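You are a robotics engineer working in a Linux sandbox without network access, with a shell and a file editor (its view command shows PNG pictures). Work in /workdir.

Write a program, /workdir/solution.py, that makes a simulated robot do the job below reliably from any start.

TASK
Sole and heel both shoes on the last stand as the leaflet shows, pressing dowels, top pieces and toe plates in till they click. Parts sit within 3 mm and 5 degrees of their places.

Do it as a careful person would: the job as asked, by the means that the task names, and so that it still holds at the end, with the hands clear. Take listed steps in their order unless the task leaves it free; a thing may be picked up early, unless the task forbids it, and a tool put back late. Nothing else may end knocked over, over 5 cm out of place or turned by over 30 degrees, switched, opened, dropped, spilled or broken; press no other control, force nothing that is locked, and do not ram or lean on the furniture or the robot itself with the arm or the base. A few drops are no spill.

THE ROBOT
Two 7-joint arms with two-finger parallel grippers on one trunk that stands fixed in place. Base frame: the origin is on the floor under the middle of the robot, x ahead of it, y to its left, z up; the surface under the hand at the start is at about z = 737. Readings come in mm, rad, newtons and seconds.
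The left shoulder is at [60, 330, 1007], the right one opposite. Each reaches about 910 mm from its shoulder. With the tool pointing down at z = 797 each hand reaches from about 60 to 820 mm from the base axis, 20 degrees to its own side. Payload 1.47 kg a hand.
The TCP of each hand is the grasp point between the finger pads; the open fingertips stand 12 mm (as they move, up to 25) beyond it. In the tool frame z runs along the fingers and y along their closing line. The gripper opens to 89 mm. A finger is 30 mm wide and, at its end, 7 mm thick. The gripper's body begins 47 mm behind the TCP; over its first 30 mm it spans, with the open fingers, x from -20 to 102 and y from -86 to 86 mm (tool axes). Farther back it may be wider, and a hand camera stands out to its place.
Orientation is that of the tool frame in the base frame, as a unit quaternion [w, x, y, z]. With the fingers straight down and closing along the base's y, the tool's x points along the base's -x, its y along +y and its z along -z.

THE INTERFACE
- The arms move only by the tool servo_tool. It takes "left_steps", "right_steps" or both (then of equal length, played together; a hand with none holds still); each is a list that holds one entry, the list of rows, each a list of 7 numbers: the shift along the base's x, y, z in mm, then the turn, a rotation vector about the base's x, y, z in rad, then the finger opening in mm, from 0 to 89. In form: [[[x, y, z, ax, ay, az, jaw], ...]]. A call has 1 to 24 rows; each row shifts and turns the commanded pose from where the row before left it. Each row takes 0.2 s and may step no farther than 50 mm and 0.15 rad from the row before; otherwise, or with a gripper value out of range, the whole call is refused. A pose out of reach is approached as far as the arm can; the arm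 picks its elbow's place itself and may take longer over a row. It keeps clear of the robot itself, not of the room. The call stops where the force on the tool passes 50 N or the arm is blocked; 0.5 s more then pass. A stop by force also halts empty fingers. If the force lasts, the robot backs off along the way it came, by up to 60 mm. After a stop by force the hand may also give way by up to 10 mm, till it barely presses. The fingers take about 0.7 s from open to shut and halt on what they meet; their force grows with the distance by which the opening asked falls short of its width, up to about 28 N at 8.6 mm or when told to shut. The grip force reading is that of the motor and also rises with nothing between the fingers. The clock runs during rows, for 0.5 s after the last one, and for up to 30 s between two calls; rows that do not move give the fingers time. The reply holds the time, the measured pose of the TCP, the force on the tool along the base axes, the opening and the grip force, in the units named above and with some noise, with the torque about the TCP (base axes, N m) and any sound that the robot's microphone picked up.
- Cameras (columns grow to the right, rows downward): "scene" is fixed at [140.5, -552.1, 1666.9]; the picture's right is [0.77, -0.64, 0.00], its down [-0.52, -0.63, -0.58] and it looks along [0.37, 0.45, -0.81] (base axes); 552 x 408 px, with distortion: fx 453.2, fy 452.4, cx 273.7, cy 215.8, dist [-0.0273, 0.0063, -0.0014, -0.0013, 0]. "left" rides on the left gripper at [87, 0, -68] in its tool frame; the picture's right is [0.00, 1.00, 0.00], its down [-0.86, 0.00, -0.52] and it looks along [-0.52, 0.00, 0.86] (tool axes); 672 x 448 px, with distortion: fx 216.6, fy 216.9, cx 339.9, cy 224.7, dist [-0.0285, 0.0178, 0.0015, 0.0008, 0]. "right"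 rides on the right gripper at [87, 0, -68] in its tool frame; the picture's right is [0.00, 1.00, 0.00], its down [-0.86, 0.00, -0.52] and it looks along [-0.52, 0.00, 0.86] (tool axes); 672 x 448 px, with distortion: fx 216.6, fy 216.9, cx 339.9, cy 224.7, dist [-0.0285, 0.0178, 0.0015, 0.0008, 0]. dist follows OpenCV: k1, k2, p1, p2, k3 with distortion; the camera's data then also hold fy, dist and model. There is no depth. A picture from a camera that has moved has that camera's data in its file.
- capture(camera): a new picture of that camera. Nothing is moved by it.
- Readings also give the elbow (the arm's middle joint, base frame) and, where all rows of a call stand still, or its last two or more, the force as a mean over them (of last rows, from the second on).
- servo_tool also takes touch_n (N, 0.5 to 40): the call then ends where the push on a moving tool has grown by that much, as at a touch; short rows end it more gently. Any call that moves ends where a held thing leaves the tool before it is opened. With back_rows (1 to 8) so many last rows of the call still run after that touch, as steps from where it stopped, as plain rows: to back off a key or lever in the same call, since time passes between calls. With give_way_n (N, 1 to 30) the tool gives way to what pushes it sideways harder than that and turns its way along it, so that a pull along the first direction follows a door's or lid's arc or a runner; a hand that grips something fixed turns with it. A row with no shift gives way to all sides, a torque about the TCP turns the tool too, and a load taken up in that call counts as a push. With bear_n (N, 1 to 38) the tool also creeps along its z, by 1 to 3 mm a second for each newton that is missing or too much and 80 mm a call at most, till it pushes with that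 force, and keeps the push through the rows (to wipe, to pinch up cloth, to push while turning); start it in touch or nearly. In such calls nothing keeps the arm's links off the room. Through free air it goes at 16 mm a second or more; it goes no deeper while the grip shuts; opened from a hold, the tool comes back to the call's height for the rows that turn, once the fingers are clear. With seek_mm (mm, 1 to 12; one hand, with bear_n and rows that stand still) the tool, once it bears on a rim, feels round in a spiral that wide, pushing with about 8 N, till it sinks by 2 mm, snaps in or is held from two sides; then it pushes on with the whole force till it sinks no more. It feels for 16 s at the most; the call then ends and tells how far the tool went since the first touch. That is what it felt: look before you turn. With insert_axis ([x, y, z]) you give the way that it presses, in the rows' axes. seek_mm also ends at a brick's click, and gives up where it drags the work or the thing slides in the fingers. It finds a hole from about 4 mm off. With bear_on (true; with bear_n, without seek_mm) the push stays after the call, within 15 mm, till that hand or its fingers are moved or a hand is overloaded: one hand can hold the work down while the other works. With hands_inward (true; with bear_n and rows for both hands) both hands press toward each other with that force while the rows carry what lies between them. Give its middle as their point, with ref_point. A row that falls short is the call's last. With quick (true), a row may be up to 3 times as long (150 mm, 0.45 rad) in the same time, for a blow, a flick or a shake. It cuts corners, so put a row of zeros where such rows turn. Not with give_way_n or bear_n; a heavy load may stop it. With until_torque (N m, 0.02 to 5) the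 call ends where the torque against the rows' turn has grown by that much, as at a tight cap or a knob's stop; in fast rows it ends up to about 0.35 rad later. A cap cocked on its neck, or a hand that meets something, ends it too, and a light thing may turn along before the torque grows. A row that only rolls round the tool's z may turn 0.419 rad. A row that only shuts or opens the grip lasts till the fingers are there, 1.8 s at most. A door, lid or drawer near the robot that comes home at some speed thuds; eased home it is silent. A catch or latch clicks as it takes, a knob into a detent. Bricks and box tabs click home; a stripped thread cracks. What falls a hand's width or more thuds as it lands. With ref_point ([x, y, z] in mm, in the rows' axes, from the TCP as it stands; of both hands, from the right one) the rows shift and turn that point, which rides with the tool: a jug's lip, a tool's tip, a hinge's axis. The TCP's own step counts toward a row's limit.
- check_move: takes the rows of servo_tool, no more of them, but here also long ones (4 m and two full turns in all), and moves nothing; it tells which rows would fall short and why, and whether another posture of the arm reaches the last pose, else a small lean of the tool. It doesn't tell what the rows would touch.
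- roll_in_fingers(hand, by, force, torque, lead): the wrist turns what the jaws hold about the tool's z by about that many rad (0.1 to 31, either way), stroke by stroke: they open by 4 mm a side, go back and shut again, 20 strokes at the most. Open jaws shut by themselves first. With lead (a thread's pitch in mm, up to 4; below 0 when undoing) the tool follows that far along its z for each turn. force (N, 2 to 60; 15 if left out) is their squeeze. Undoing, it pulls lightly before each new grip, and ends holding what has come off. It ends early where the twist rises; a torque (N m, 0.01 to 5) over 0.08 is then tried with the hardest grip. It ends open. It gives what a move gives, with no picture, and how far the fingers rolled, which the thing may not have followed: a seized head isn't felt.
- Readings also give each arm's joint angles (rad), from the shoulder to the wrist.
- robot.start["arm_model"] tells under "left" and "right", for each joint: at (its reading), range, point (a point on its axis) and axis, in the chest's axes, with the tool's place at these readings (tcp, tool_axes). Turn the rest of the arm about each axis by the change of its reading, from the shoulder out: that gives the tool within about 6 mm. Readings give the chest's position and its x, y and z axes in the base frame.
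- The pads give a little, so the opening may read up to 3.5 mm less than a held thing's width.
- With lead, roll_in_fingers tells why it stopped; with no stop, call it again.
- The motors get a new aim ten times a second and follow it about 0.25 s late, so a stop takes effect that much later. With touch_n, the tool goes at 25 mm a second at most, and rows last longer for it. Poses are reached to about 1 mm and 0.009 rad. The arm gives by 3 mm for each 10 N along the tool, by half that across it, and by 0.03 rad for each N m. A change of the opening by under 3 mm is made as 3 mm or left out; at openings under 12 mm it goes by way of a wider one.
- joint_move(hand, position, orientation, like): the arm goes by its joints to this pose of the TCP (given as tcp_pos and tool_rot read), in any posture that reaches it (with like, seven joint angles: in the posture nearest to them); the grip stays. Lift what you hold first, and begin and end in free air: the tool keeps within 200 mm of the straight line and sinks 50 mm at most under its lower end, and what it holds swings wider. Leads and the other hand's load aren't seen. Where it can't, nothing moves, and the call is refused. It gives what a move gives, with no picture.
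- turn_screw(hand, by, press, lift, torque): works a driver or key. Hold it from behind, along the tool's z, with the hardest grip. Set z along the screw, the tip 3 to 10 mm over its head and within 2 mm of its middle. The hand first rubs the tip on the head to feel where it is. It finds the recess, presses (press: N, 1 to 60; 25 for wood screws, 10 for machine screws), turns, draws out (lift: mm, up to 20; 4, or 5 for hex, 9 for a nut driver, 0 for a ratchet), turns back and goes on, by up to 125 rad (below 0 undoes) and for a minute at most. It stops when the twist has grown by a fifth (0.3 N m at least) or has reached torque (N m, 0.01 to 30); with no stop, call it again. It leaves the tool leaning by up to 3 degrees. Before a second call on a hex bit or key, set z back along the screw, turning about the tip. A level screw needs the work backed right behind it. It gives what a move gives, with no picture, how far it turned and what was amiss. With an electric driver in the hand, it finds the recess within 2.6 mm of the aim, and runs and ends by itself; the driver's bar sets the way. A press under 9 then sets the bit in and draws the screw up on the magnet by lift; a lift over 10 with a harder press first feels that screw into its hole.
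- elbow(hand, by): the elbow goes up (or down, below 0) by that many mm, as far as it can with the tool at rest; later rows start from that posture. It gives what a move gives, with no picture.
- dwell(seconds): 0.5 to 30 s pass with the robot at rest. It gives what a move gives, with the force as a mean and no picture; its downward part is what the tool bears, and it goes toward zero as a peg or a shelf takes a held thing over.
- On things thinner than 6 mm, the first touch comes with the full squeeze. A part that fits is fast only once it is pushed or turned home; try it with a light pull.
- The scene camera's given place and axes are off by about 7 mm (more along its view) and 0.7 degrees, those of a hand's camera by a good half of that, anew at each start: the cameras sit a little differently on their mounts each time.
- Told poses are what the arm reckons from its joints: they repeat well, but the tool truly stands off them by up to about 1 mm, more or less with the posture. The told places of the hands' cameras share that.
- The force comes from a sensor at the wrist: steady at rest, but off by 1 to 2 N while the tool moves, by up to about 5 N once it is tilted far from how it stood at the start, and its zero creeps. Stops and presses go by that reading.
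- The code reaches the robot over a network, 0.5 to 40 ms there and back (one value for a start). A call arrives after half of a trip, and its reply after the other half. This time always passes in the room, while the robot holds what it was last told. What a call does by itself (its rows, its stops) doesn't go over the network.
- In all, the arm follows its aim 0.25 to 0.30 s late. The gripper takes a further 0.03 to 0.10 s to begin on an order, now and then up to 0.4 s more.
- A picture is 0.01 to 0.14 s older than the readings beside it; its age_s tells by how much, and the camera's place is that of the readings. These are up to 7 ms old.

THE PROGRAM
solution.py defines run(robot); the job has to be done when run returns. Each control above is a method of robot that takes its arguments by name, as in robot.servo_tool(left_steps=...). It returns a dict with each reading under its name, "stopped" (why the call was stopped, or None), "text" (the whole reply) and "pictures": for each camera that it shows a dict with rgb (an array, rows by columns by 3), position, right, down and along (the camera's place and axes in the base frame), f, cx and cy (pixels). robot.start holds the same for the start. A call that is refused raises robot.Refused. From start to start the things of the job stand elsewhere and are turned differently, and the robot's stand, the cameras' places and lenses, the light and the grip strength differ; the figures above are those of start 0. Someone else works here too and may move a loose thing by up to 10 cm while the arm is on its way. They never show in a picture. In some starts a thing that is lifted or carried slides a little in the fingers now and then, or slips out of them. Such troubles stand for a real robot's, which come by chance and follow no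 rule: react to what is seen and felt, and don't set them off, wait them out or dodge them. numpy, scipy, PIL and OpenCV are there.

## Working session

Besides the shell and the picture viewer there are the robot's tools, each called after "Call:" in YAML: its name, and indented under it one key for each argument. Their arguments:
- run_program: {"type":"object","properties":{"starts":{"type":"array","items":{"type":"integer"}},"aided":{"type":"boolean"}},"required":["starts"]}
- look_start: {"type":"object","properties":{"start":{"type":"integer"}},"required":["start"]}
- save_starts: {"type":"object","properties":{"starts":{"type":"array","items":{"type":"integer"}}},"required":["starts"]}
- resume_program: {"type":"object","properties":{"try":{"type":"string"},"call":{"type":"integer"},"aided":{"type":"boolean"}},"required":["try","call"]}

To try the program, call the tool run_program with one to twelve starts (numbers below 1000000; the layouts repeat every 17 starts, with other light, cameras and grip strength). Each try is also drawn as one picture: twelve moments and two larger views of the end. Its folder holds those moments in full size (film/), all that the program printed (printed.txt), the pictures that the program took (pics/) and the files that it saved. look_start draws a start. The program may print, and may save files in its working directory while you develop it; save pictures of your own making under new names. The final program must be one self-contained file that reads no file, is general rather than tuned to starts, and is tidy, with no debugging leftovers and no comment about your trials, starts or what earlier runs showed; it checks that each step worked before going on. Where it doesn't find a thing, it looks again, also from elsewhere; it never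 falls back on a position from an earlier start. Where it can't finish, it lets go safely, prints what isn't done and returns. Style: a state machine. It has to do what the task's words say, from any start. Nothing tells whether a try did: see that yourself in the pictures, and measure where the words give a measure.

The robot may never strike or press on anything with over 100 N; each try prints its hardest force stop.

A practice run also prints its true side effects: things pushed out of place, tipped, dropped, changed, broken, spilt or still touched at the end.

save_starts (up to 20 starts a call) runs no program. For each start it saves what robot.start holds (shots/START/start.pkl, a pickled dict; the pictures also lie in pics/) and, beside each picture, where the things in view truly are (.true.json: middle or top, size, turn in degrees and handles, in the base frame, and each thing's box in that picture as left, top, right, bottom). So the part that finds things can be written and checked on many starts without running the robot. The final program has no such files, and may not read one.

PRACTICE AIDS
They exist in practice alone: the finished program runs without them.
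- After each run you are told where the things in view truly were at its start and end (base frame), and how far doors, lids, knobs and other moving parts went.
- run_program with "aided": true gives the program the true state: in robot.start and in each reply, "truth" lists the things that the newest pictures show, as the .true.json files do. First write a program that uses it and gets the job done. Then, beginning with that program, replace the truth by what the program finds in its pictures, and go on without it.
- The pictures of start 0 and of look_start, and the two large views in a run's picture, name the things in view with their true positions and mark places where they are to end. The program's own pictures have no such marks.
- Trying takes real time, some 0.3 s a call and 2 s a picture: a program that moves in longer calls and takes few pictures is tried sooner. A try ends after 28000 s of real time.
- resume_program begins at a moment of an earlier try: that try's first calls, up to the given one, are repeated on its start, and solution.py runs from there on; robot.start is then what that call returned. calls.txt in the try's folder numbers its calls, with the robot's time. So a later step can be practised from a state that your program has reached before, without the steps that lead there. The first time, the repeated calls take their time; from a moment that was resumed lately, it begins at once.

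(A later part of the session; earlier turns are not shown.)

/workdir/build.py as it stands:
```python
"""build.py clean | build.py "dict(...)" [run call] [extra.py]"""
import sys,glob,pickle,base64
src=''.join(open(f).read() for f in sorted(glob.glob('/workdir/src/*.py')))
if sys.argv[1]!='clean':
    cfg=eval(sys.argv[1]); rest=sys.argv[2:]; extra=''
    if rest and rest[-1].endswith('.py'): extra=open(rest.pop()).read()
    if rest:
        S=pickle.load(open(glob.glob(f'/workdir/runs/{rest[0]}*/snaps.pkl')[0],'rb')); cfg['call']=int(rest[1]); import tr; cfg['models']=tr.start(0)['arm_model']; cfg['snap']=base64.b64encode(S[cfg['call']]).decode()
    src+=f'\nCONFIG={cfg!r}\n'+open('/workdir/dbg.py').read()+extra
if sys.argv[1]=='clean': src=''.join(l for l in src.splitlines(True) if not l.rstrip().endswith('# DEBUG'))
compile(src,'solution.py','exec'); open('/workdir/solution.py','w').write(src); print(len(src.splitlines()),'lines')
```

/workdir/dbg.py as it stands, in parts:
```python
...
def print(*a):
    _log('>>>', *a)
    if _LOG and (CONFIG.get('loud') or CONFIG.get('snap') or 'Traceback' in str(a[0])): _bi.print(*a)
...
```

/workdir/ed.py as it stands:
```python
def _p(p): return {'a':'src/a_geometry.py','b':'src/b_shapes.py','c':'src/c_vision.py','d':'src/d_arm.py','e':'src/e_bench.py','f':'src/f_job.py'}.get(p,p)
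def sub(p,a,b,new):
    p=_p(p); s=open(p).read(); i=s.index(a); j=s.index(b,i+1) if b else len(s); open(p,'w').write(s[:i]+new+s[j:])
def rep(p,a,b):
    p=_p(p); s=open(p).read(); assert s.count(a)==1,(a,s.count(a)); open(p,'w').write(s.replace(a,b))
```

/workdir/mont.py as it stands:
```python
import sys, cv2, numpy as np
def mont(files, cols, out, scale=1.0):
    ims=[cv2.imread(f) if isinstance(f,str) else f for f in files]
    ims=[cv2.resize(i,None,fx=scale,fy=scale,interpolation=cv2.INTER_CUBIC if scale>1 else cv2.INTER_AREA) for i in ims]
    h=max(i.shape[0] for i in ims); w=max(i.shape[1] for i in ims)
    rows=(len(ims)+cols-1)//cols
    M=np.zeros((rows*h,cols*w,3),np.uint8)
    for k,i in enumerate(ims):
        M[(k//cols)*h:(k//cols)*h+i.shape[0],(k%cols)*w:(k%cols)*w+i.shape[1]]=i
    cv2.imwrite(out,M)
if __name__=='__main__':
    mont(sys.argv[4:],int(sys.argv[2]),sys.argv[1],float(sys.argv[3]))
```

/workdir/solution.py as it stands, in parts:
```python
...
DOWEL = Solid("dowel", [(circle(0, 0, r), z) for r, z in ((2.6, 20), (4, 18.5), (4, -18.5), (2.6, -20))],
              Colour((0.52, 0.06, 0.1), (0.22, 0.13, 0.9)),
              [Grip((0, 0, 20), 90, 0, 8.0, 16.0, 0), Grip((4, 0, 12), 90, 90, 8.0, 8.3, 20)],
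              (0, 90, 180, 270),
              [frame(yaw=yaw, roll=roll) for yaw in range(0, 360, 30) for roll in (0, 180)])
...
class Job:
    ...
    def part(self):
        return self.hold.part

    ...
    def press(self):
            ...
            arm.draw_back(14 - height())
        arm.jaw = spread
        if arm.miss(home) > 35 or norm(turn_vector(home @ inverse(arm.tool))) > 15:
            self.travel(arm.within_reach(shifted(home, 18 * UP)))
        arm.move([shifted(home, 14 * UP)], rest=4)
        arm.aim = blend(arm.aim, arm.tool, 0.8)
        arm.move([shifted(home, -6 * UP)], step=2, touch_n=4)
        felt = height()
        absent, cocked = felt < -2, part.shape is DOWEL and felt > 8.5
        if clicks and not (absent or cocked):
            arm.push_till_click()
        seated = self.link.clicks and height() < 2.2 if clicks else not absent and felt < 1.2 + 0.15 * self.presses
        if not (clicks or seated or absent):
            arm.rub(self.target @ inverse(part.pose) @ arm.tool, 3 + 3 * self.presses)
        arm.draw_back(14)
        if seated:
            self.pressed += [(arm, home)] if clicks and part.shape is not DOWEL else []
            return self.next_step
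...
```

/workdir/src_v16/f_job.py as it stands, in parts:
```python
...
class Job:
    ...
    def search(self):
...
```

View /workdir/runs/076_start171/film.png

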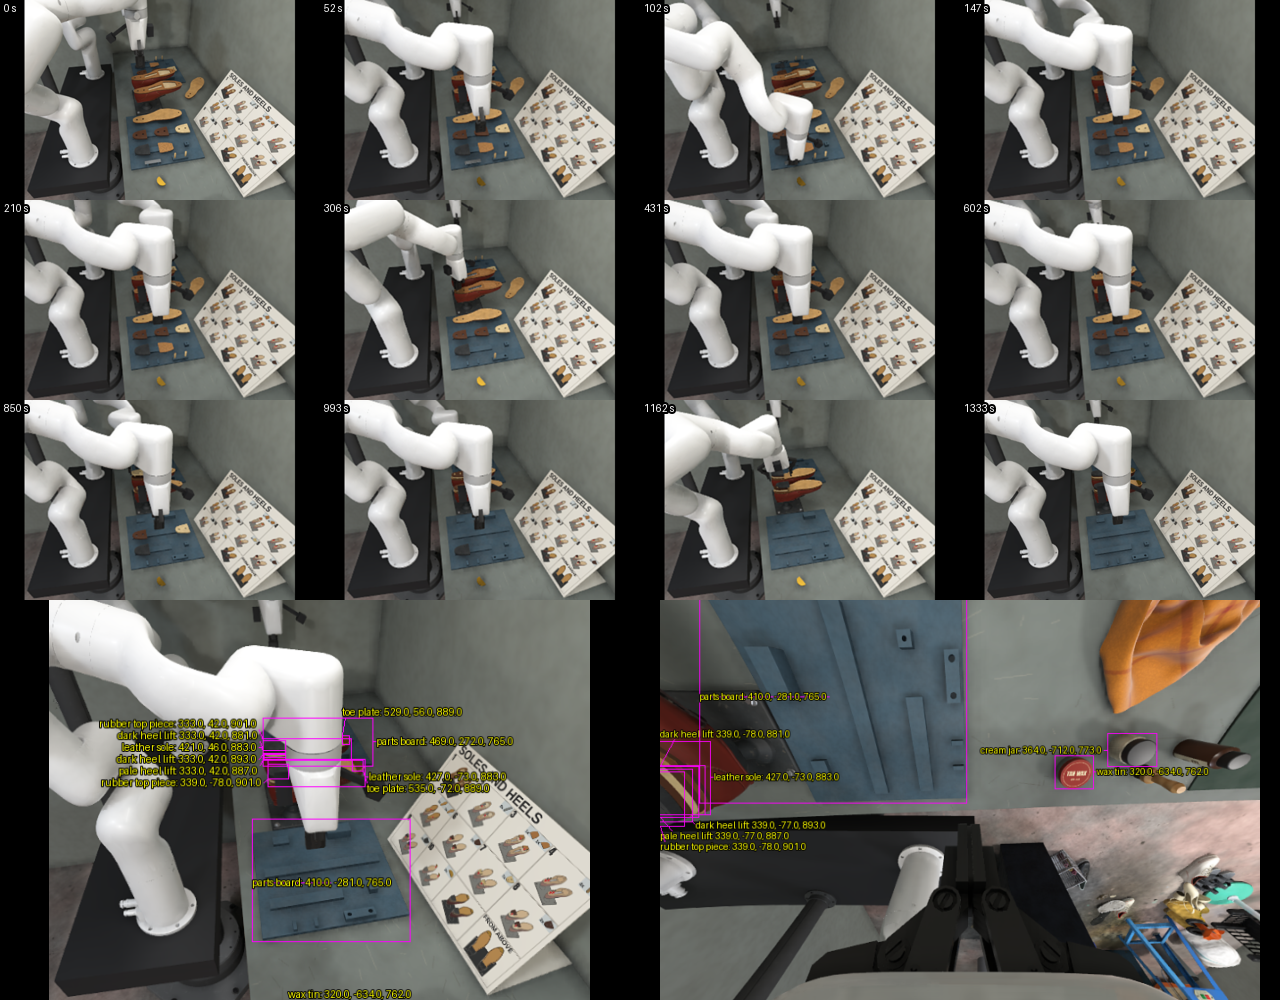

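```bash
cd /workdir && sed -n 1,60p src/d_arm.py; sed -n 150,292p src/d_arm.py; head -5 runs/076_start171/calls.txt; grep -v -E "servo_tool$|elbow$|capture$" runs/076_start171/calls.txt | head
```

```text
# ---------------------------------------------------------------- the arms

DOWN = frame(roll=180)                    # the fingers point down and the camera is ahead of them
CAMERA = np.array([87.0, 0.0, -68.0])     # in the tool's axes
UPPER_ARM, FOREARM, WRIST_OFFSET, HAND_LENGTH = 297.7, 351.2, 76.0, 247.0
FOREARM_KINK = np.radians(12.75)
ELBOW_RADIUS = 150.0
JOINT_LIMIT = 175.0
LEAST_STRETCH, FULL_STRETCH = 217.0, 644.0
EASY_POSTURE = [0.0, -0.5, 0.0, 2.1, 0.0, 1.4, 0.0]
WIDE_OPEN = 89.0
USUAL_BRIGHTNESS = 90.0                   # of the bench; a dimmer camera's pictures are brought up to it
FELL_SHORT = "the arm fell short"
PUSHES = (14, 26, 38, 42, 45, 48, 48)
GIVE = (0.25, 0.7)                        # how far each newton on the tool moves it outward and up

# How an arm stands: stretch is from shoulder to wrist, bend and twist are the angles of the last
# two joints, and berth is how much nearer the robot would let it come to the other arm at rest.
Posture = namedtuple("Posture", "elbow wrist stretch bend twist berth")


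class Setback(Exception):
    """A step did not work out and has to be taken up afresh."""


@functools.lru_cache(maxsize=None)
def hand_balls(opening):
    """Balls (x, y, z, radius) in the tool's axes that cover the fingers, gripper and camera."""
    half, tip = opening / 2, tip_reach(opening)
    side = np.r_[grid((-15, 15), (half, half + 7), (tip,), (0,)),
                 grid((-13, -6, 0, 6, 13), (half + 2, half + 5.5), (tip - 2, tip - 9), (2,)),
                 grid((-10, 0, 10), (half + 5.5,), (tip - 20, tip - 32), (6,)),
                 grid((-8, 8), (half + 10,), (tip - 49,), (12,)),
                 grid((-9, 9), (half + 24, half + 37.5), (tip - 65,), (9,)),
                 grid((-5, 5), (half + 27,), (tip - 82,), (13,)),
                 grid((-17, 17), (12, 38), (-54,), (12,)),
                 [(0, 24, -72, 30), (0, 16, -98, 33), (0, 10, -125, 36), (0, 42, -160, 13),
                  (86, 8, -84, 22), (-43, 6, -92, 19), (-43, 6, -108, 19)]]
    middle = np.r_[[(55, 0, -108, 15)], grid((0,), (0,), np.arange(-250, -149, 25), (40,))]
    return np.r_[side, side * [1, -1, 1, 1], middle]


@functools.lru_cache(maxsize=4096)
def posture_at(tool, shoulder, rest):
    """How an arm stands, with its elbow up, to bring the tool to a pose (given as bytes)."""
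    axis, tcp = (tool := np.frombuffer(tool).reshape(4, 4))[:3, 2:].T
    wrist = flange = tcp - HAND_LENGTH * axis
    ahead = unit((flange - shoulder) * [1, 1, 0])
    for _ in range(3):
        wrist = flange - WRIST_OFFSET * ahead
        stretch, along = norm(wrist - shoulder), unit(wrist - shoulder)
        cosine = np.clip((UPPER_ARM ** 2 - FOREARM ** 2 + stretch ** 2) / (2 * stretch * UPPER_ARM), -1, 1)
        over = unit(UP - along[2] * along)
        elbow = shoulder + UPPER_ARM * (cosine * along + np.sqrt(1 - cosine ** 2) * over)
        fall = np.arctan2((elbow - wrist) @ over, (wrist - elbow) @ along) + FOREARM_KINK
        forearm = np.cos(fall) * along - np.sin(fall) * over
        ahead = unit(forearm - (forearm @ axis) * axis)
    under = -np.sin(fall) * along - np.cos(fall) * over
    downward = unit(axis - (axis @ forearm) * forearm) @ under
    bend = angle_between(forearm, axis) * np.interp(downward, (-0.8, 0.4), (0, 1))
        return len(path)

    def posture(self, tool):
        return posture_at(tool.tobytes(), tuple(self.shoulder), tuple(self.rest[:3, 3]))

    def twist(self, tool):
        return self.posture(tool).twist

    def strain(self, tool):
        """How awkward a pose is for the arm; infinite where it is out of reach."""
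        _, _, stretch, bend, twist, berth = self.posture(tool)
        if not LEAST_STRETCH < stretch < FULL_STRETCH or abs(twist) > 160 or bend < 18 or berth < 12:
            return np.inf
        return (max(0, stretch - 625, 8 * (stretch - 637), 0.2 * (260 - stretch))
                + max(0.03 * abs(twist), 0.4 * (abs(twist) - 105)) + max(0, 30 - bend))

    def leeway(self, tool):
        """How far a pose is from those at which the wrist flips over or the robot meets itself."""
        posture = self.posture(tool)
        return min(posture.bend - 6, posture.stretch - 190, posture.berth)

    def outward(self, tool):
        return unit((tool[:3, 3] - self.shoulder) * [1, 1, 0])

    def within_reach(self, tool):
        """The pose, drawn toward the shoulder or away from it as far as it must be."""
        stretch = self.posture(tool).stretch
        lacking = np.clip(stretch, LEAST_STRETCH + 3, FULL_STRETCH - 3) - stretch
        return shifted(tool, 1.1 * lacking * self.outward(tool))

    def balls(self, tool, opening):
        """The middles and radii of balls that cover the hand and the forearm."""
        hand, posture = hand_balls(round(opening)), self.posture(tool)
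        forearm = np.linspace(posture.wrist, posture.elbow, 5)
        return np.r_[apply(tool, hand[:, :3]), forearm], np.r_[hand[:, 3], [60] * 4, ELBOW_RADIUS]

    def sweep(self, start, goal):
        """Poses from start to goal along which the last joint stays within its range."""
        joint = MIRROR[self.side] * self.joints[-1]
        twists = joint + (self.twist(start) - joint + 180) % 360 - 180, self.twist(goal)
        count = int(max(norm(goal[:3, 3] - start[:3, 3]) / 40, abs(twists[1] - twists[0]) / 15)) + 1
        poses = []
        for share in np.arange(1, count) / count:
            pose = turned(start, share * swing(start[:3, 2], goal[:3, 2]), start[:3, 3])
            pose = self.within_reach(shifted(pose, share * (goal[:3, 3] - start[:3, 3])))
            poses.append(pose @ frame(yaw=np.interp(share, (0, 1), twists) - self.twist(pose)))
        return poses + [goal]

    def move(self, poses, step=32.0, rest=0, **options):
        """Take the tool through the poses and let it rest; gives the reason if it was stopped."""
        path = [self.aim]
        for a, b in zip(path + poses, poses):
            count = int(max(norm(b[:3, 3] - a[:3, 3]) / step, norm(turn_vector(b @ inverse(a))) / 7.5)) + 1
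            path += [blend(a, b, (i + 1) / count) for i in range(count)]
        path = path[1:] + path[-1:] * rest
        while path:
            count = self.safe_rows(path[:24]) if step > 30 else 24
            if count == 0:
                return FELL_SHORT
            self.trail, path = [self.aim] + path[:count], path[count:]
            rows = [np.r_[b[:3, 3] - a[:3, 3], np.radians(turn_vector(b @ inverse(a))), self.jaw].tolist()
                    for a, b in zip(self.trail, self.trail[1:])]
            reply = self.link.call("servo_tool", **{self.side + "_steps": [rows]}, **options)
            self.aim = self.trail[-1]
            if reply["stopped"] or "bear_n" in options or "out of reach" in reply["text"]:
                self.aim = self.tool
                return reply["stopped"] or (FELL_SHORT if path else None)
            if path and step > 30:
                self.raise_elbow()
        return None

    def miss(self, goal):
        """How far the fingertips are from where they would be at the goal."""
        tips = grid((-15, 15), (-15, 15), (20,))
        return norm(apply(self.tool, tips) - apply(goal, tips)).mean()

    def back_off(self):
        """Go a little way back along the last call's rows, and away from what still pushes on the hand."""
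        passed = self.trail[:max(np.argmin([self.miss(pose) for pose in self.trail]), 1)]
        self.move(passed[:-3:-1], step=10, touch_n=10)
        push = self.reading("contact_force")
        if norm(push) > 8:
            self.move([self.within_reach(shifted(self.tool, 15 * unit(push)))])

    def settle(self, goal, **options):
        """Lower the tool to a pose close by, again and again till it stands there exactly."""
        for _ in range(5):
            self.aim = blend(self.aim, self.tool, 0.6)
            stopped = self.move([shifted(goal, 2.5 * UP), goal], step=5, rest=1, **options)
            if stopped or self.miss(goal) < 0.5:
                return stopped
        return None

    def bear(self, force):
        """Push straight down on what the tool touches, giving way to all sides."""
        self.load = force
        if force <= 38:
            return self.move([], rest=10, bear_n=force, give_way_n=1, insert_axis=[0, 0, -1])
        excess = self.reading("contact_force") - force * UP
        return self.move([shifted(self.aim, 0.5 * excess)], step=1.0, rest=2)

    def rub(self, goal, force):
        """Bear on what the tool touches, and draw it toward a pose and in circles round that."""
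        goal = shifted(goal, (self.tool - goal)[2, 3] * UP)
        spiral = [shifted(goal, apply(frame(yaw=yaw), (1.5 + yaw / 340, 0, 0))) for yaw in range(0, 720, 45)]
        self.load = force
        self.move([goal, *spiral, goal], step=3, bear_n=force, insert_axis=[0, 0, -1])

    def push_till_click(self):
        """Push harder and harder; give up where the fingertips slip off."""
        start = self.tool
        for force in PUSHES:
            if self.link.clicks or self.miss(start) > 11 or self.bear(force):
                return

    def draw_back(self, height):
        """Raise the tool, and take back in the same row what the arm has given under a push."""
        tool = self.tool
        self.aim = shifted(tool, -self.load * (GIVE[0] * self.outward(tool) + GIVE[1] * UP))
        self.move([self.within_reach(shifted(tool, height * UP))], step=49.9 if self.load > 3 else 10, rest=1)
        self.aim, self.load = self.tool, 0

    def ease_jaw(self, opening):
        """Shut or open the fingers little by little, so that a part is neither wedged nor springs."""
        ends = np.maximum([self.jaw, opening], 8)
        stages = np.linspace(*ends, int(np.ptp(ends) / 3.6) + 1)[1:-1]
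        rows = [[0.0] * 6 + [float(stage)] for stage in [*stages, opening, opening, opening]]
        self.link.call("servo_tool", **{self.side + "_steps": [rows]})
        self.jaw = opening

    def raise_elbow(self):
        """Bring the elbow back over the arm where it has swung out to a side."""
        for _ in range(3):
            if self.elbow_drift(self.joints) > 0.6:
                lacking = (self.posture(self.tool).elbow - self.reading("elbow"))[2]
                self.link.call("elbow", hand=self.side, by=float(max(lacking, 0) + 10))

    def unwind(self):
        """Go by the joints to the resting pose, and into an easy posture."""
        orientation = np.roll(Rotation.from_matrix(self.rest[:3, :3]).as_quat(), 1)
        self.link.call("joint_move", hand=self.side, position=self.rest[:3, 3].tolist(),
                       orientation=orientation.tolist(), like=EASY_POSTURE)

1 0.1 s capture
2 0.2 s capture
3 1.4 s servo_tool
4 2.4 s elbow
5 3.3 s elbow
```

```bash
cd /workdir && ls runs/076_start171/pics | grep png | sed -n '70,120p' | tr '\n' ' '; grep -rh "hardest" runs/*/printed.txt | head -3; ls runs/074_start147 | grep -v view_
```

```text
410_left.png 420_left.png 426_left.png 428_left.png 434_left.png 443_left.png 452_right.png 454_right.png 461_right.png 469_right.png 474_right.png 476_right.png 481_right.png 489_right.png 499_left.png 501_left.png 506_left.png 516_left.png 525_left.png 527_left.png 533_left.png 538_left.png 546_right.png 548_right.png 558_right.png 565_right.png 576_right.png 589_right.png 601_right.png 603_right.png 624_right.png 629_right.png 635_right.png 638_right.png 644_right.png 649_right.png 665_right.png 667_right.png 674_right.png 681_right.png 683_right.png 693_left.png 695_left.png 699_left.png 701_left.png 710_left.png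 717_left.png 719_left.png calls.txt
film
film.png
fits.pkl
log.txt
pics
printed.txt
snaps.pkl
solution.py
```

```bash
cd /workdir && P=runs/076_start171/pics && python3 mont.py v/a.png 3 0.75 $P/546_right.png $P/558_right.png $P/565_right.png $P/576_right.png $P/589_right.png $P/601_right.png $P/603_right.png $P/624_right.png $P/629_right.png $P/635_right.png $P/644_right.png $P/649_right.png
```

```text
(no output)
```

View /workdir/v/a.png

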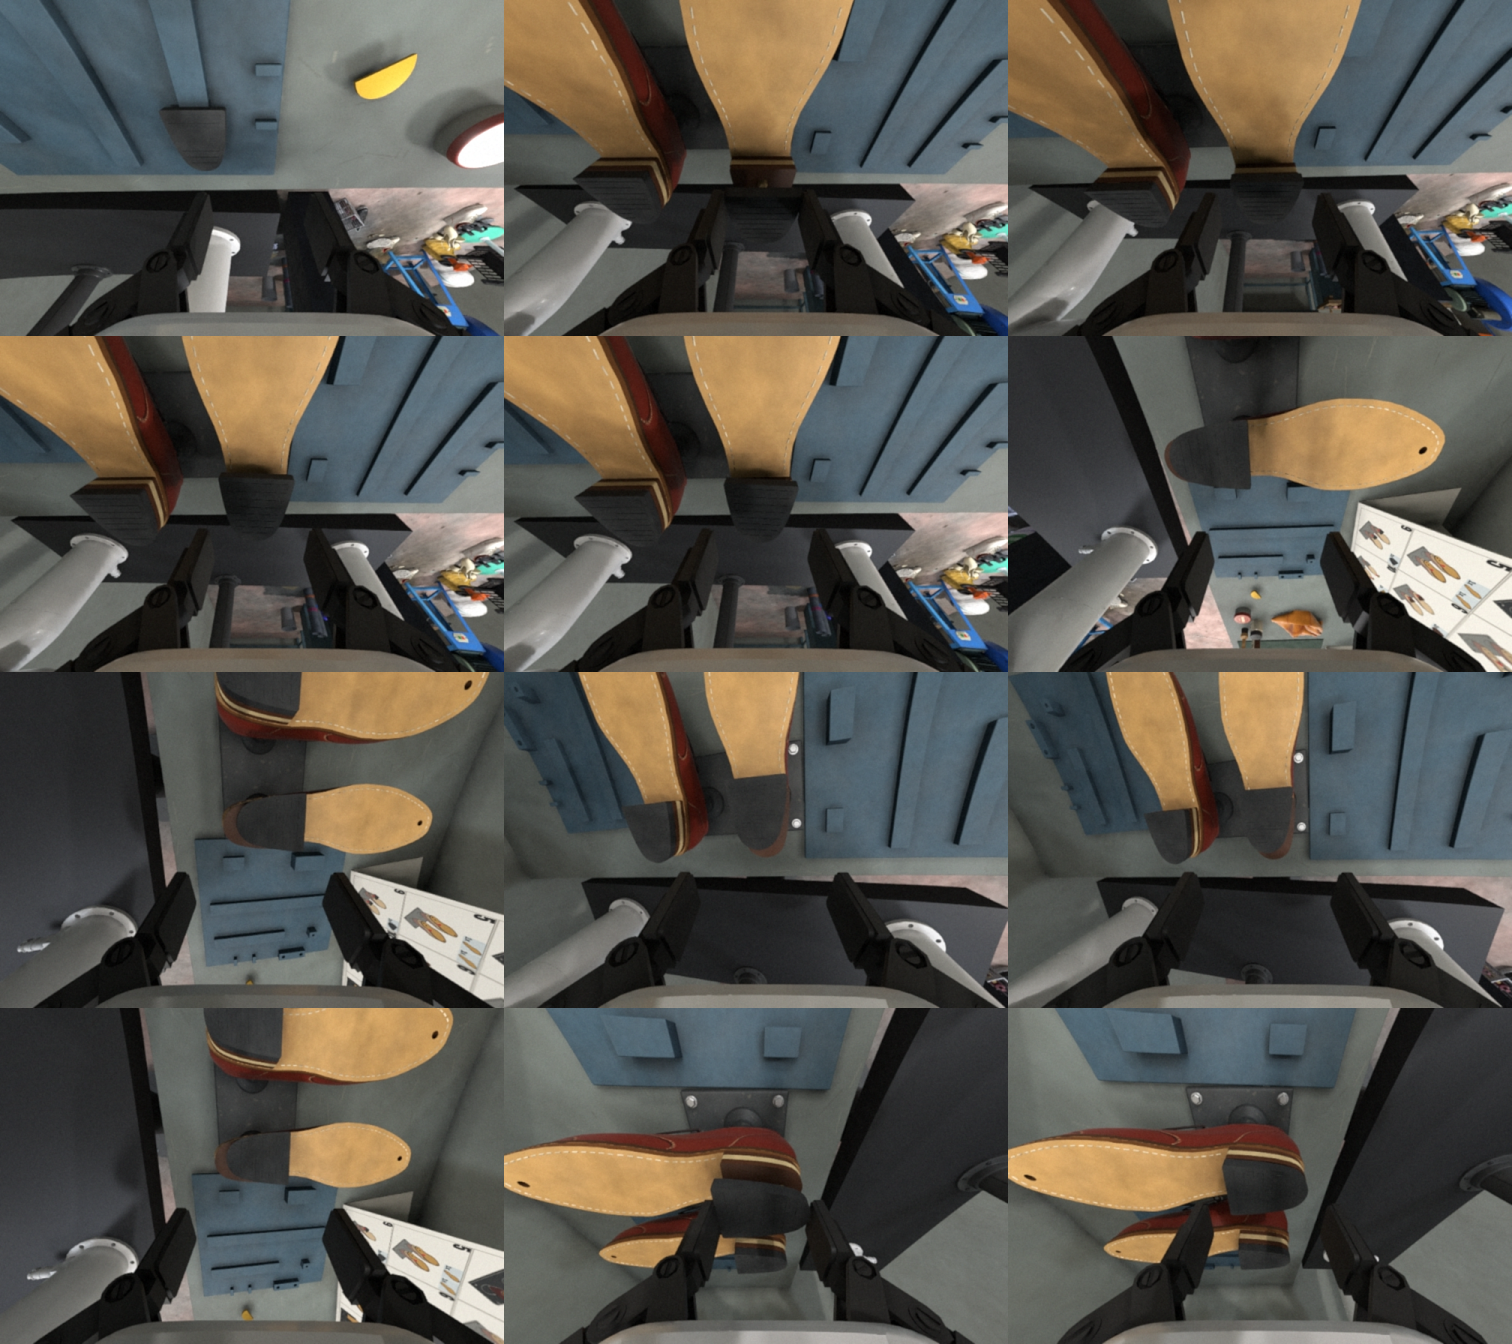

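```bash
cd /workdir && grep -n -E "short top piece" -A12 runs/074_start147/log.txt | cut -c1-170 | head -50
```

```text
1091:>>> short top piece 1.0
1092-== release [16] top piece left call 503 real 1523
1093-   #504 t994 l 8 [0. 0. 0.] j77  -> [358.9, 31.8, 910.5] F [0.5, -0.3, -0.1] o 77.2 g 0.0 q567 [ 30.  -5.  14. 133.   2.  52. -50.] E1/7/376  {'stops so far': '1, th
1094-   #505 t995 l 4 [ 0.  0. 22.] j77  -> [358.5, 31.9, 932.7] F [0.4, -0.3, -0.2] o 77.2 g 0.1 q567 [ 30.  -7.  14. 131.   2.  56. -50.] E2/9/385  {'stops so far': '1,
1095-== inspect [16] top piece left call 505 real 1529
1096-   view 83 left
1097-  fit top piece v[83] q0.91 s1.00 [344.38  32.59 897.09] yaw -3.4 tilt 0.1 d [-0.52  0.06  0.6 ] [ 0.02 -0.04  0.05]
1098-  fit sole v[83] q0.91 s0.69 [344.78  32.38 869.53] yaw -3.4 tilt 0.1 d [ 0.02 -0.02  0.1 ] [-0.05 -0.06  0.  ]
1099-  fit sole v[83] q0.91 s0.68 [344.66  32.23 869.69] yaw -3.4 tilt 0.1 d [0.09 2.54 0.23] [-0.05 -0.04  1.53]
1100-  fit sole v[83] q0.66 s0.69 [344.38  31.34 868.43] yaw -2.2 tilt 0.1 d [-0.39 -1.52 -1.22] [-0.08  0.07 -0.26]
1101->>> seen 0.91 [-0.37  0.2   0.56] [ 0.03 -0.02  0.03]
1102-== press [16] top piece left call 506 real 1530
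1103-   #507 t997 l 5 [ 0.21 -0.31  2.32] j0  -> [358.9, 31.4, 934.8] F [0.4, -0.2, -0.1] o 0.0 g 22.4 q567 [ 30.  -7.  14. 130.   2.  57. -50.] E2/9/389  {'stops so far'
--
1157:>>> short top piece 2.7
1158-== release [17] top piece right call 533 real 1599
1159-   #534 t1044 r 8 [0. 0. 0.] j77  -> [352.3, -86.3, 918.4] F [-0.6, 0.9, 0.0] o 77.2 g 0.1 q567 [  6. -24.  25. 151.  43.  46.  95.] E11/53/282  {'stops so far': '1,
1160-   #535 t1045 r 4 [ 0.  0. 22.] j77  -> [352.0, -86.5, 940.1] F [-0.5, 0.9, 0.0] o 77.2 g 0.0 q567 [  6. -27.  24. 149.  41.  50.  97.] E12/58/291  {'stops so far': 
1161-== inspect [17] top piece right call 535 real 1604
1162-   view 87 right
1163-  fit top piece v[87] q0.91 s1.00 [337.89 -86.33 897.22] yaw -4.0 tilt 0.2 d [ 0.01 -0.54  1.07] [-0.1  -0.06 -0.2 ]
1164-  fit sole v[87] q0.88 s0.54 [337.98 -86.02 869.04] yaw -3.8 tilt 0.1 d [0.59 0.19 0.19] [-0.03 -0.04 -0.35]
1165-  fit sole v[87] q0.87 s0.53 [337.55 -86.44 869.41] yaw -3.8 tilt 0.1 d [0.36 2.45 0.52] [-0.07 -0.02  1.16]
1166-  fit sole v[87] q0.78 s0.56 [338.24 -85.87 868.46] yaw -3.5 tilt 0.1 d [ 0.76 -1.84 -0.34] [-0.02 -0.08 -1.58]
1167->>> seen 0.91 [-0.07 -0.39  1.19] [-0.08 -0.06 -0.21]
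1168-== press [17] top piece right call 536 real 1605
1169-   #537 t1047 r 5 [ 0.15  3.29 -1.6 ] j0  -> [352.0, -83.3, 938.7] F [-0.6, 0.9, 0.2] o 0.0 g 19.5 q567 [  6. -27.  24. 149.  42.  49.  96.] E12/58/289  {'stops so f
```

```bash
cd /workdir && cat > t_press.py <<'EOF'
import glob,re,collections,numpy as np
R=collections.defaultdict(list)
for f in sorted(glob.glob('runs/0[4-7]*/log.txt')):
    if f<'runs/046': continue
    state=None; short=before=seen=None; hard=0; h0=0; pos=None
    for l in open(f):
        m=re.match(r'== (\w+) \[(\d+)\] (.*) (left|right) call',l)
        if m: state,name=m[1],m[3]
        m=re.search(r'the hardest[^\d]*(\d+)',l)
        if m: hard=int(m[1])
        m=re.search(r'-> \[([^\]]*)\]',l)
        if m: pos=m[1]
        if l.startswith('>>> short'): short=float(l.split()[-1])
        if l.startswith('>>> seen'): seen=l[9:].strip()
        if l.startswith('>>> before'): before=float(l.split()[-1]); h0=hard
        if l.startswith('>>> pressed'):
            _,_,c,load,h=l.split(); R[name].append((f[5:-8],short,before,int(c),float(load),float(h),hard if hard>h0 else 0,seen,pos))
for k,v in R.items():
    ok=[r for r in v if r[3]]; print(k,len(v),'clicked',len(ok),'before pct',np.percentile([r[2] for r in ok],[0,5,50,95,99,100]),'load',collections.Counter(r[4] for r in ok),'stops',sorted(r[6] for r in v if r[6]))
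    for r in v:
        if not r[3] or r[6]>66: print('   ',r)
EOF
python3 t_press.py | cut -c1-420
```

```text
dowel 422 clicked 421 before pct [1.4  2.4  5.1  6.2  6.78 6.9 ] load Counter({26.0: 224, 38.0: 187, 14.0: 5, 42.0: 4, 45.0: 1}) stops [50, 50, 50, 50, 50, 50, 50, 50, 50, 50, 50, 50, 50, 50, 50, 50, 50, 50, 50, 50, 51, 51, 51, 52, 52, 52, 52, 53, 53, 53, 53, 54, 54, 55, 55, 55, 55, 55, 56, 56, 56, 56, 56, 56, 56, 56, 56, 57, 57, 57, 57, 57, 57, 58, 58, 58, 59, 59, 59, 59, 59, 60, 60, 60, 60, 60, 60, 60, 61, 61, 61, 
    ('051_start60', 5.3, 5.7, 0, 48.0, 2.2, 0, '0.93 [0.38 2.03 2.62] [-0.84 -0.04  0.25]', '527.4, 106.5, 917.2')
top piece 177 clicked 177 before pct [0.7   1.08  1.4   1.7   1.824 2.8  ] load Counter({26.0: 125, 38.0: 50, 14.0: 2}) stops []
toe plate 179 clicked 176 before pct [0.8 1.1 1.5 1.9 2.2 2.5] load Counter({26.0: 128, 38.0: 47, 14.0: 1}) stops []
    ('069_start116', 6.6, 6.9, 0, 38.0, 6.0, 0, '0.94 [0.98 0.3  6.78] [-0.   -0.03 -0.77]', '709.1, 97.0, 924.5')
    ('069_start116', 6.6, 7.3, 0, 38.0, 6.4, 0, '0.92 [0.75 0.37 7.12] [-0.03  0.02 -0.85]', '707.6, 96.8, 924.8')
    ('069_start116', 6.6, 7.2, 0, 38.0, 6.5, 0, '0.93 [0.83 0.32 6.93] [-0.03  0.02 -1.25]', '708.5, 95.4, 925.0')
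```

```bash
cd /workdir && python3 t_press.py | head -1 | rev | cut -c1-120 | rev; python3 - <<'EOF'
import glob,re
out=[]
for f in sorted(glob.glob('/workdir/runs/0[4-7]*/log.txt')):
    if f<'/workdir/runs/046': continue
    hard=0; at=None
    for l in open(f):
        m=re.match(r'== (\w+) \[(\d+)\] (.*) (left|right) call',l)
        if m: st=(m[1],m[3])
        m=re.search(r'the hardest[^\d]*(\d+)',l)
        if m and int(m[1])>hard: hard=int(m[1]); at=st
    if hard>60: out.append((hard,f[14:-8],at))
print(sorted(out))
EOF
P=runs/076_start176; grep -c . $P/calls.txt; ls $P/pics | grep png | tail -24 | tr '\n' ' '
```

```text
[(61, '051_start56', ('press', 'dowel')), (61, '053_start73', ('press', 'dowel')), (61, '063_start98', ('press', 'dowel')), (61, '065_start56', ('approach', 'dowel')), (61, '069_start119', ('press', 'dowel')), (61, '071_start141', ('press', 'dowel')), (61, '074_start149', ('press', 'dowel')), (62, '051_start54', ('press', 'dowel')), (62, '053_start74', ('press', 'dowel')), (62, '054_start74', ('approach', 'toe plate')), (63, '056_start76', ('press', 'dowel')), (63, '066_start107', ('press', 'dowel')), (64, '046_start4', ('press', 'dowel')), (66, '059_start95', ('press', 'dowel')), (104, '046_start3', ('grasp', 'dowel'))]
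593
506_right.png 511_right.png 517_right.png 529_left.png 531_left.png 534_left.png 554_left.png 556_left.png 558_left.png 560_left.png 562_left.png 575_left.png 577_left.png 579_left.png 581_left.png 583_left.png 591_left.png 602_left.png 604_left.png 614_left.png 616_left.png 625_left.png 637_left.png 639_left.png bash: rev: command not found
bash: rev: command not found
```

View /workdir/runs/076_start176/film.png

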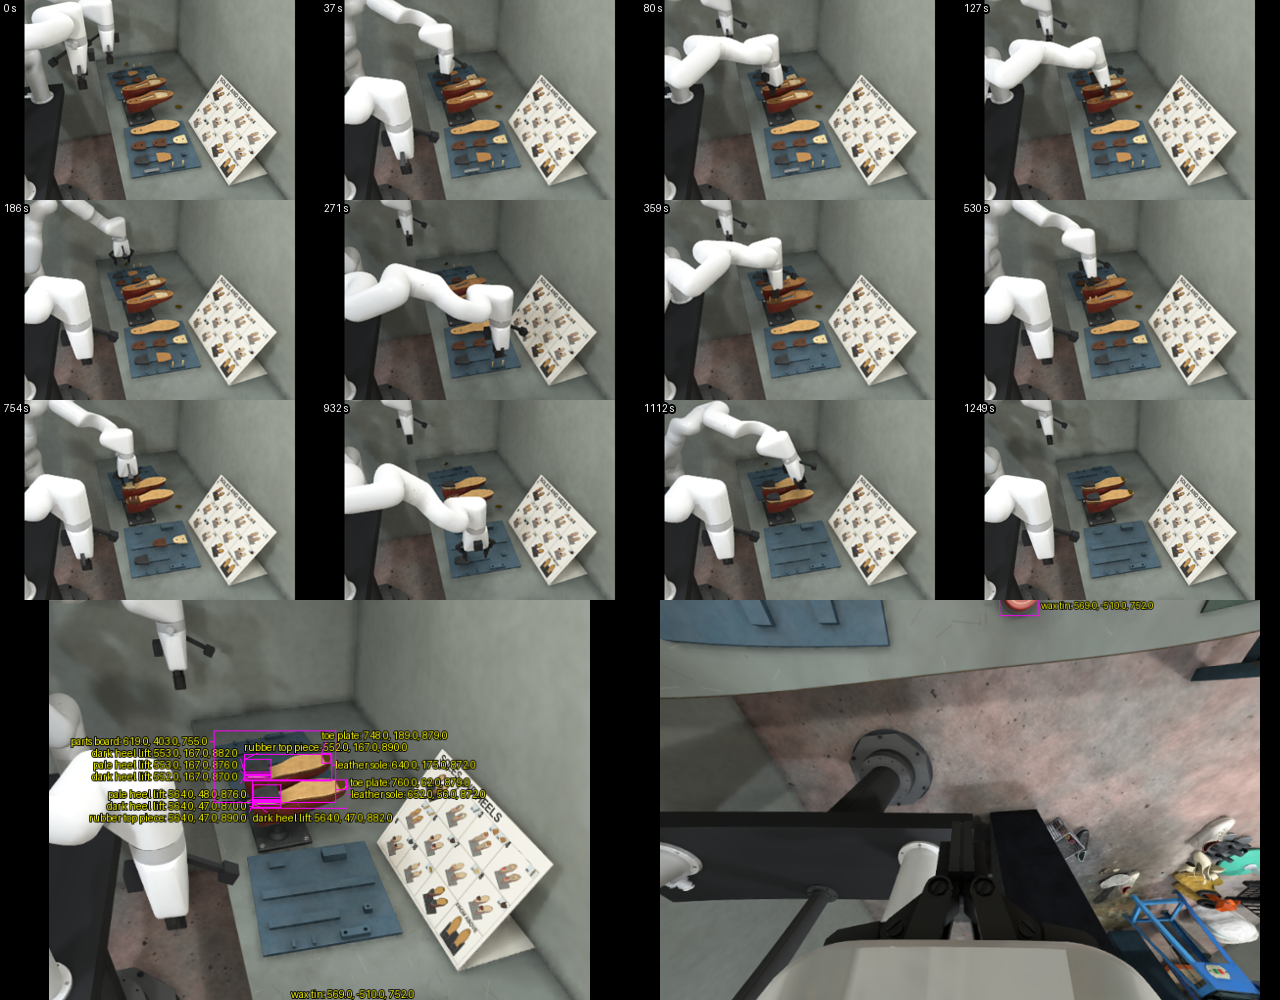

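```bash
cd /workdir && n=$(grep -n "hardest at 104\|hardest[^0-9]*104" runs/046_start3/log.txt | head -1 | cut -d: -f1); sed -n "$((n-22)),$((n+3))p" runs/046_start3/log.txt | cut -c1-330; echo; grep -n "def grasp" -A22 runs/046_start3/solution.py | head -40
```

```text
  fit dowel v[104, 105] q0.60 s0.83 [446.33 -98.27 752.98] yaw 110.3 tilt 92.5 d [-0.79 -3.17  1.99] [-0.8   1.9   3.39]
  fit dowel v[104, 105] q0.63 s0.78 [446.07 -97.59 752.5 ] yaw 97.0 tilt 90.2 d [-0.26  0.68 -0.48] [ 2.07  0.47 -3.51]
== grasp [7] dowel left call 485 real 3865
   #486 t1304 r 6 [ -2.26  13.85 -14.18] j53 {'touch_n': 5} -> [447.5, -104.9, 779.4] F [-1.0, -1.4, 0.9] o 52.8 g 0.1 q567 [ -8.  20.  23. 135.  64.  41.  34.] E-8/36/365 stopped in row 6 (right hand): the force on the tool changed by as muc {'stopped in row 6 (right hand)': "the force on the tool changed by as much as was aske
   #487 t1305 r 3 [ 0.  0. 10.] j53  -> [447.6, -104.4, 788.9] F [0.4, -0.2, -0.6] o 52.8 g 0.0 q567 [ -8.  18.  23. 135.  64.  42.  35.] E-7/33/363  
>>> Setback: the fingers do not get round the part
== recover [7] dowel left call 487 real 3867
== find [7] dowel left call 487 real 3867
== plan [7] dowel left call 487 real 3867
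== approach [7] dowel left call 487 real 4027
  plan right cost 243 w39.999446958477336 (False, 0, 0, 0) pick [ 448.22 -104.41  772.21] yaw 96.7 tilt 135.1 put [562.62  92.78 912.75] yaw 37.1 tilt 178.8
>>> HOLD r 243 40 (0, 0, 0, 0) via set down
   #488 t1340 r 24 [ 53.36 -37.33  32.93] j53  -> [499.9, -142.1, 822.5] F [-0.1, -0.1, -0.3] o 52.8 g 0.2 q567 [ -22.   21.   30.  127.   50.   48. -108.] E-10/45/404  
   #489 t1342 r 6 [ 7.62 -5.33  0.  ] j53  -> [507.9, -147.3, 822.3] F [-0.1, -0.2, -0.2] o 52.8 g 0.0 q567 [ -24.   22.   32.  126.   48.   47. -128.] E-12/51/410  
   view 106 right
  fit dowel v[106] q0.92 s1.00 [445.25 -96.36 750.11] yaw 97.6 tilt 90.4 d [-1.87 -1.26 -0.88] [ 0.01 -0.07 -0.67]
   #491 t1344 r 7 [-60.23  27.58 -36.8 ] j53  -> [448.0, -120.2, 785.6] F [0.2, -0.2, 0.0] o 52.8 g 0.0 q567 [ -23.   21.   36.  137.   60.   39. -138.] E-12/57/359  
   view 107 right
  fit dowel v[106, 107] q0.88 s1.00 [446.43 -96.97 752.39] yaw 96.7 tilt 90.2 d [ 1.17 -0.6   2.28] [ 1.82 -0.03  0.12]
  fit dowel v[106, 107] q0.88 s1.00 [446.36 -97.02 752.35] yaw 95.9 tilt 90.0 d [-0.06 -0.06 -0.04] [11.85  1.21  0.03]
== grasp [7] dowel left call 492 real 4052
   #493 t1346 r 6 [ -0.19   8.91 -14.83] j53 {'touch_n': 5} -> [448.5, -111.2, 773.0] F [-0.2, -0.4, -0.3] o 52.8 g 0.0 q567 [ -29.   31.   37.  133.   65.   46. -150.] E-18/83/375 stopped in row 6 (right hand): the force on the tool changed by as muc {'stopped in row 6 (right hand)': "the force on the tool changed by as much as
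   #494 t1348 r 5 [0. 0. 0.] j0  -> [450.5, -115.5, 773.9] F [-0.5, -1.1, 1.1] o 0.0 g 16.0 q567 [ -29.   31.   36.  133.   65.   46. -149.] E-18/81/376 stopped in row 2 (right hand): the force on the tool passed its limit  {'stops so far': '1, the hardest at 104 N', 'stopped in row 2 (right hand)': 'the force on the tool passed
>>> Setback: the grip has missed
== recover [7] dowel left call 494 real 4054
   #495 t1351 r 12 [0. 0. 0.] j53  -> [450.9, -115.4, 773.7] F [-0.1, -0.1, -0.7] o 53.2 g 0.0 q567 [ -29.   31.   36.  133.   65.   46. -149.] E-18/82/376  {'stops so far': '1, the hardest at 104 N'}

2003:    def grasp(self):
2004-        arm, hold = self.arm, self.hold
2005-        if arm.settle(hold.pick @ hold.tool, touch_n=5) and arm.miss(hold.pick @ hold.tool) > 0.6 * hold.grip.bite:
2006-            arm.draw_back(10)
2007-            raise Setback("the fingers do not get round the part")
2008-        self.held = inverse(arm.tool) @ hold.pick
2009-        self.held[1, 3] = inverse(hold.tool)[1, 3]
2010-        arm.grip(hold.grip.width if hold.grip.at else 0)
2011-        if self.holding():
2012-            arm.move(way_to_lift(arm, self.part, self.bench), step=8)
2013-        if not self.holding():
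2014-            raise Setback("the grip has missed")
2015-        return self.carry
2016-
2017-    def slide(self):
2018-        """Push the part along the bench with shut fingers; its mat may be dragged along."""
2019-        hold, part, bench = self.hold, self.part, self.bench
2020-        way = (part.shape.centre(hold.put) - part.centre) * [1, 1, 0]
2021-        self.shove(hold.pick @ hold.tool, way)
2022-        part.pose = shifted(part.pose, way)
2023-        for side, mat in bench.mats.items():
2024-            if norm(mat[:3, 3] - part.centre) < 220 + part.shape.radius:
2025-                bench.loose = [other for other in bench.loose
```

```bash
cd /workdir && cat > e17.py <<'EOF'
from ed import *
rep('f','''        absent, cocked = felt < -2, part.shape is DOWEL and felt > 8.5
''','''        absent, cocked = felt < -2, clicks and felt > (8.5 if part.shape is DOWEL else 3.3 + 0.15 * len(self.failures))
''')
EOF
python3 e17.py && rm -rf src_v17 && cp -r src src_v17 && python3 build.py clean && python3 unused.py; cp solution.py clean_v17.py; diff clean_v16.py solution.py; awk 'length>120' solution.py | wc -l; python3 -c "import solution"; grep -n -E "print\(|open\(|DEBUG|truth" solution.py
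```

```text
2328 lines
2252c2252
<         absent, cocked = felt < -2, part.shape is DOWEL and felt > 8.5
---
>         absent, cocked = felt < -2, clicks and felt > (8.5 if part.shape is DOWEL else 3.3 + 0.15 * len(self.failures))
0
1732:                print("Setback:", setback)
2308:        print("Not done:", ", ".join(undone + ["a part that has popped out"] * bool(self.link.pops)))
```

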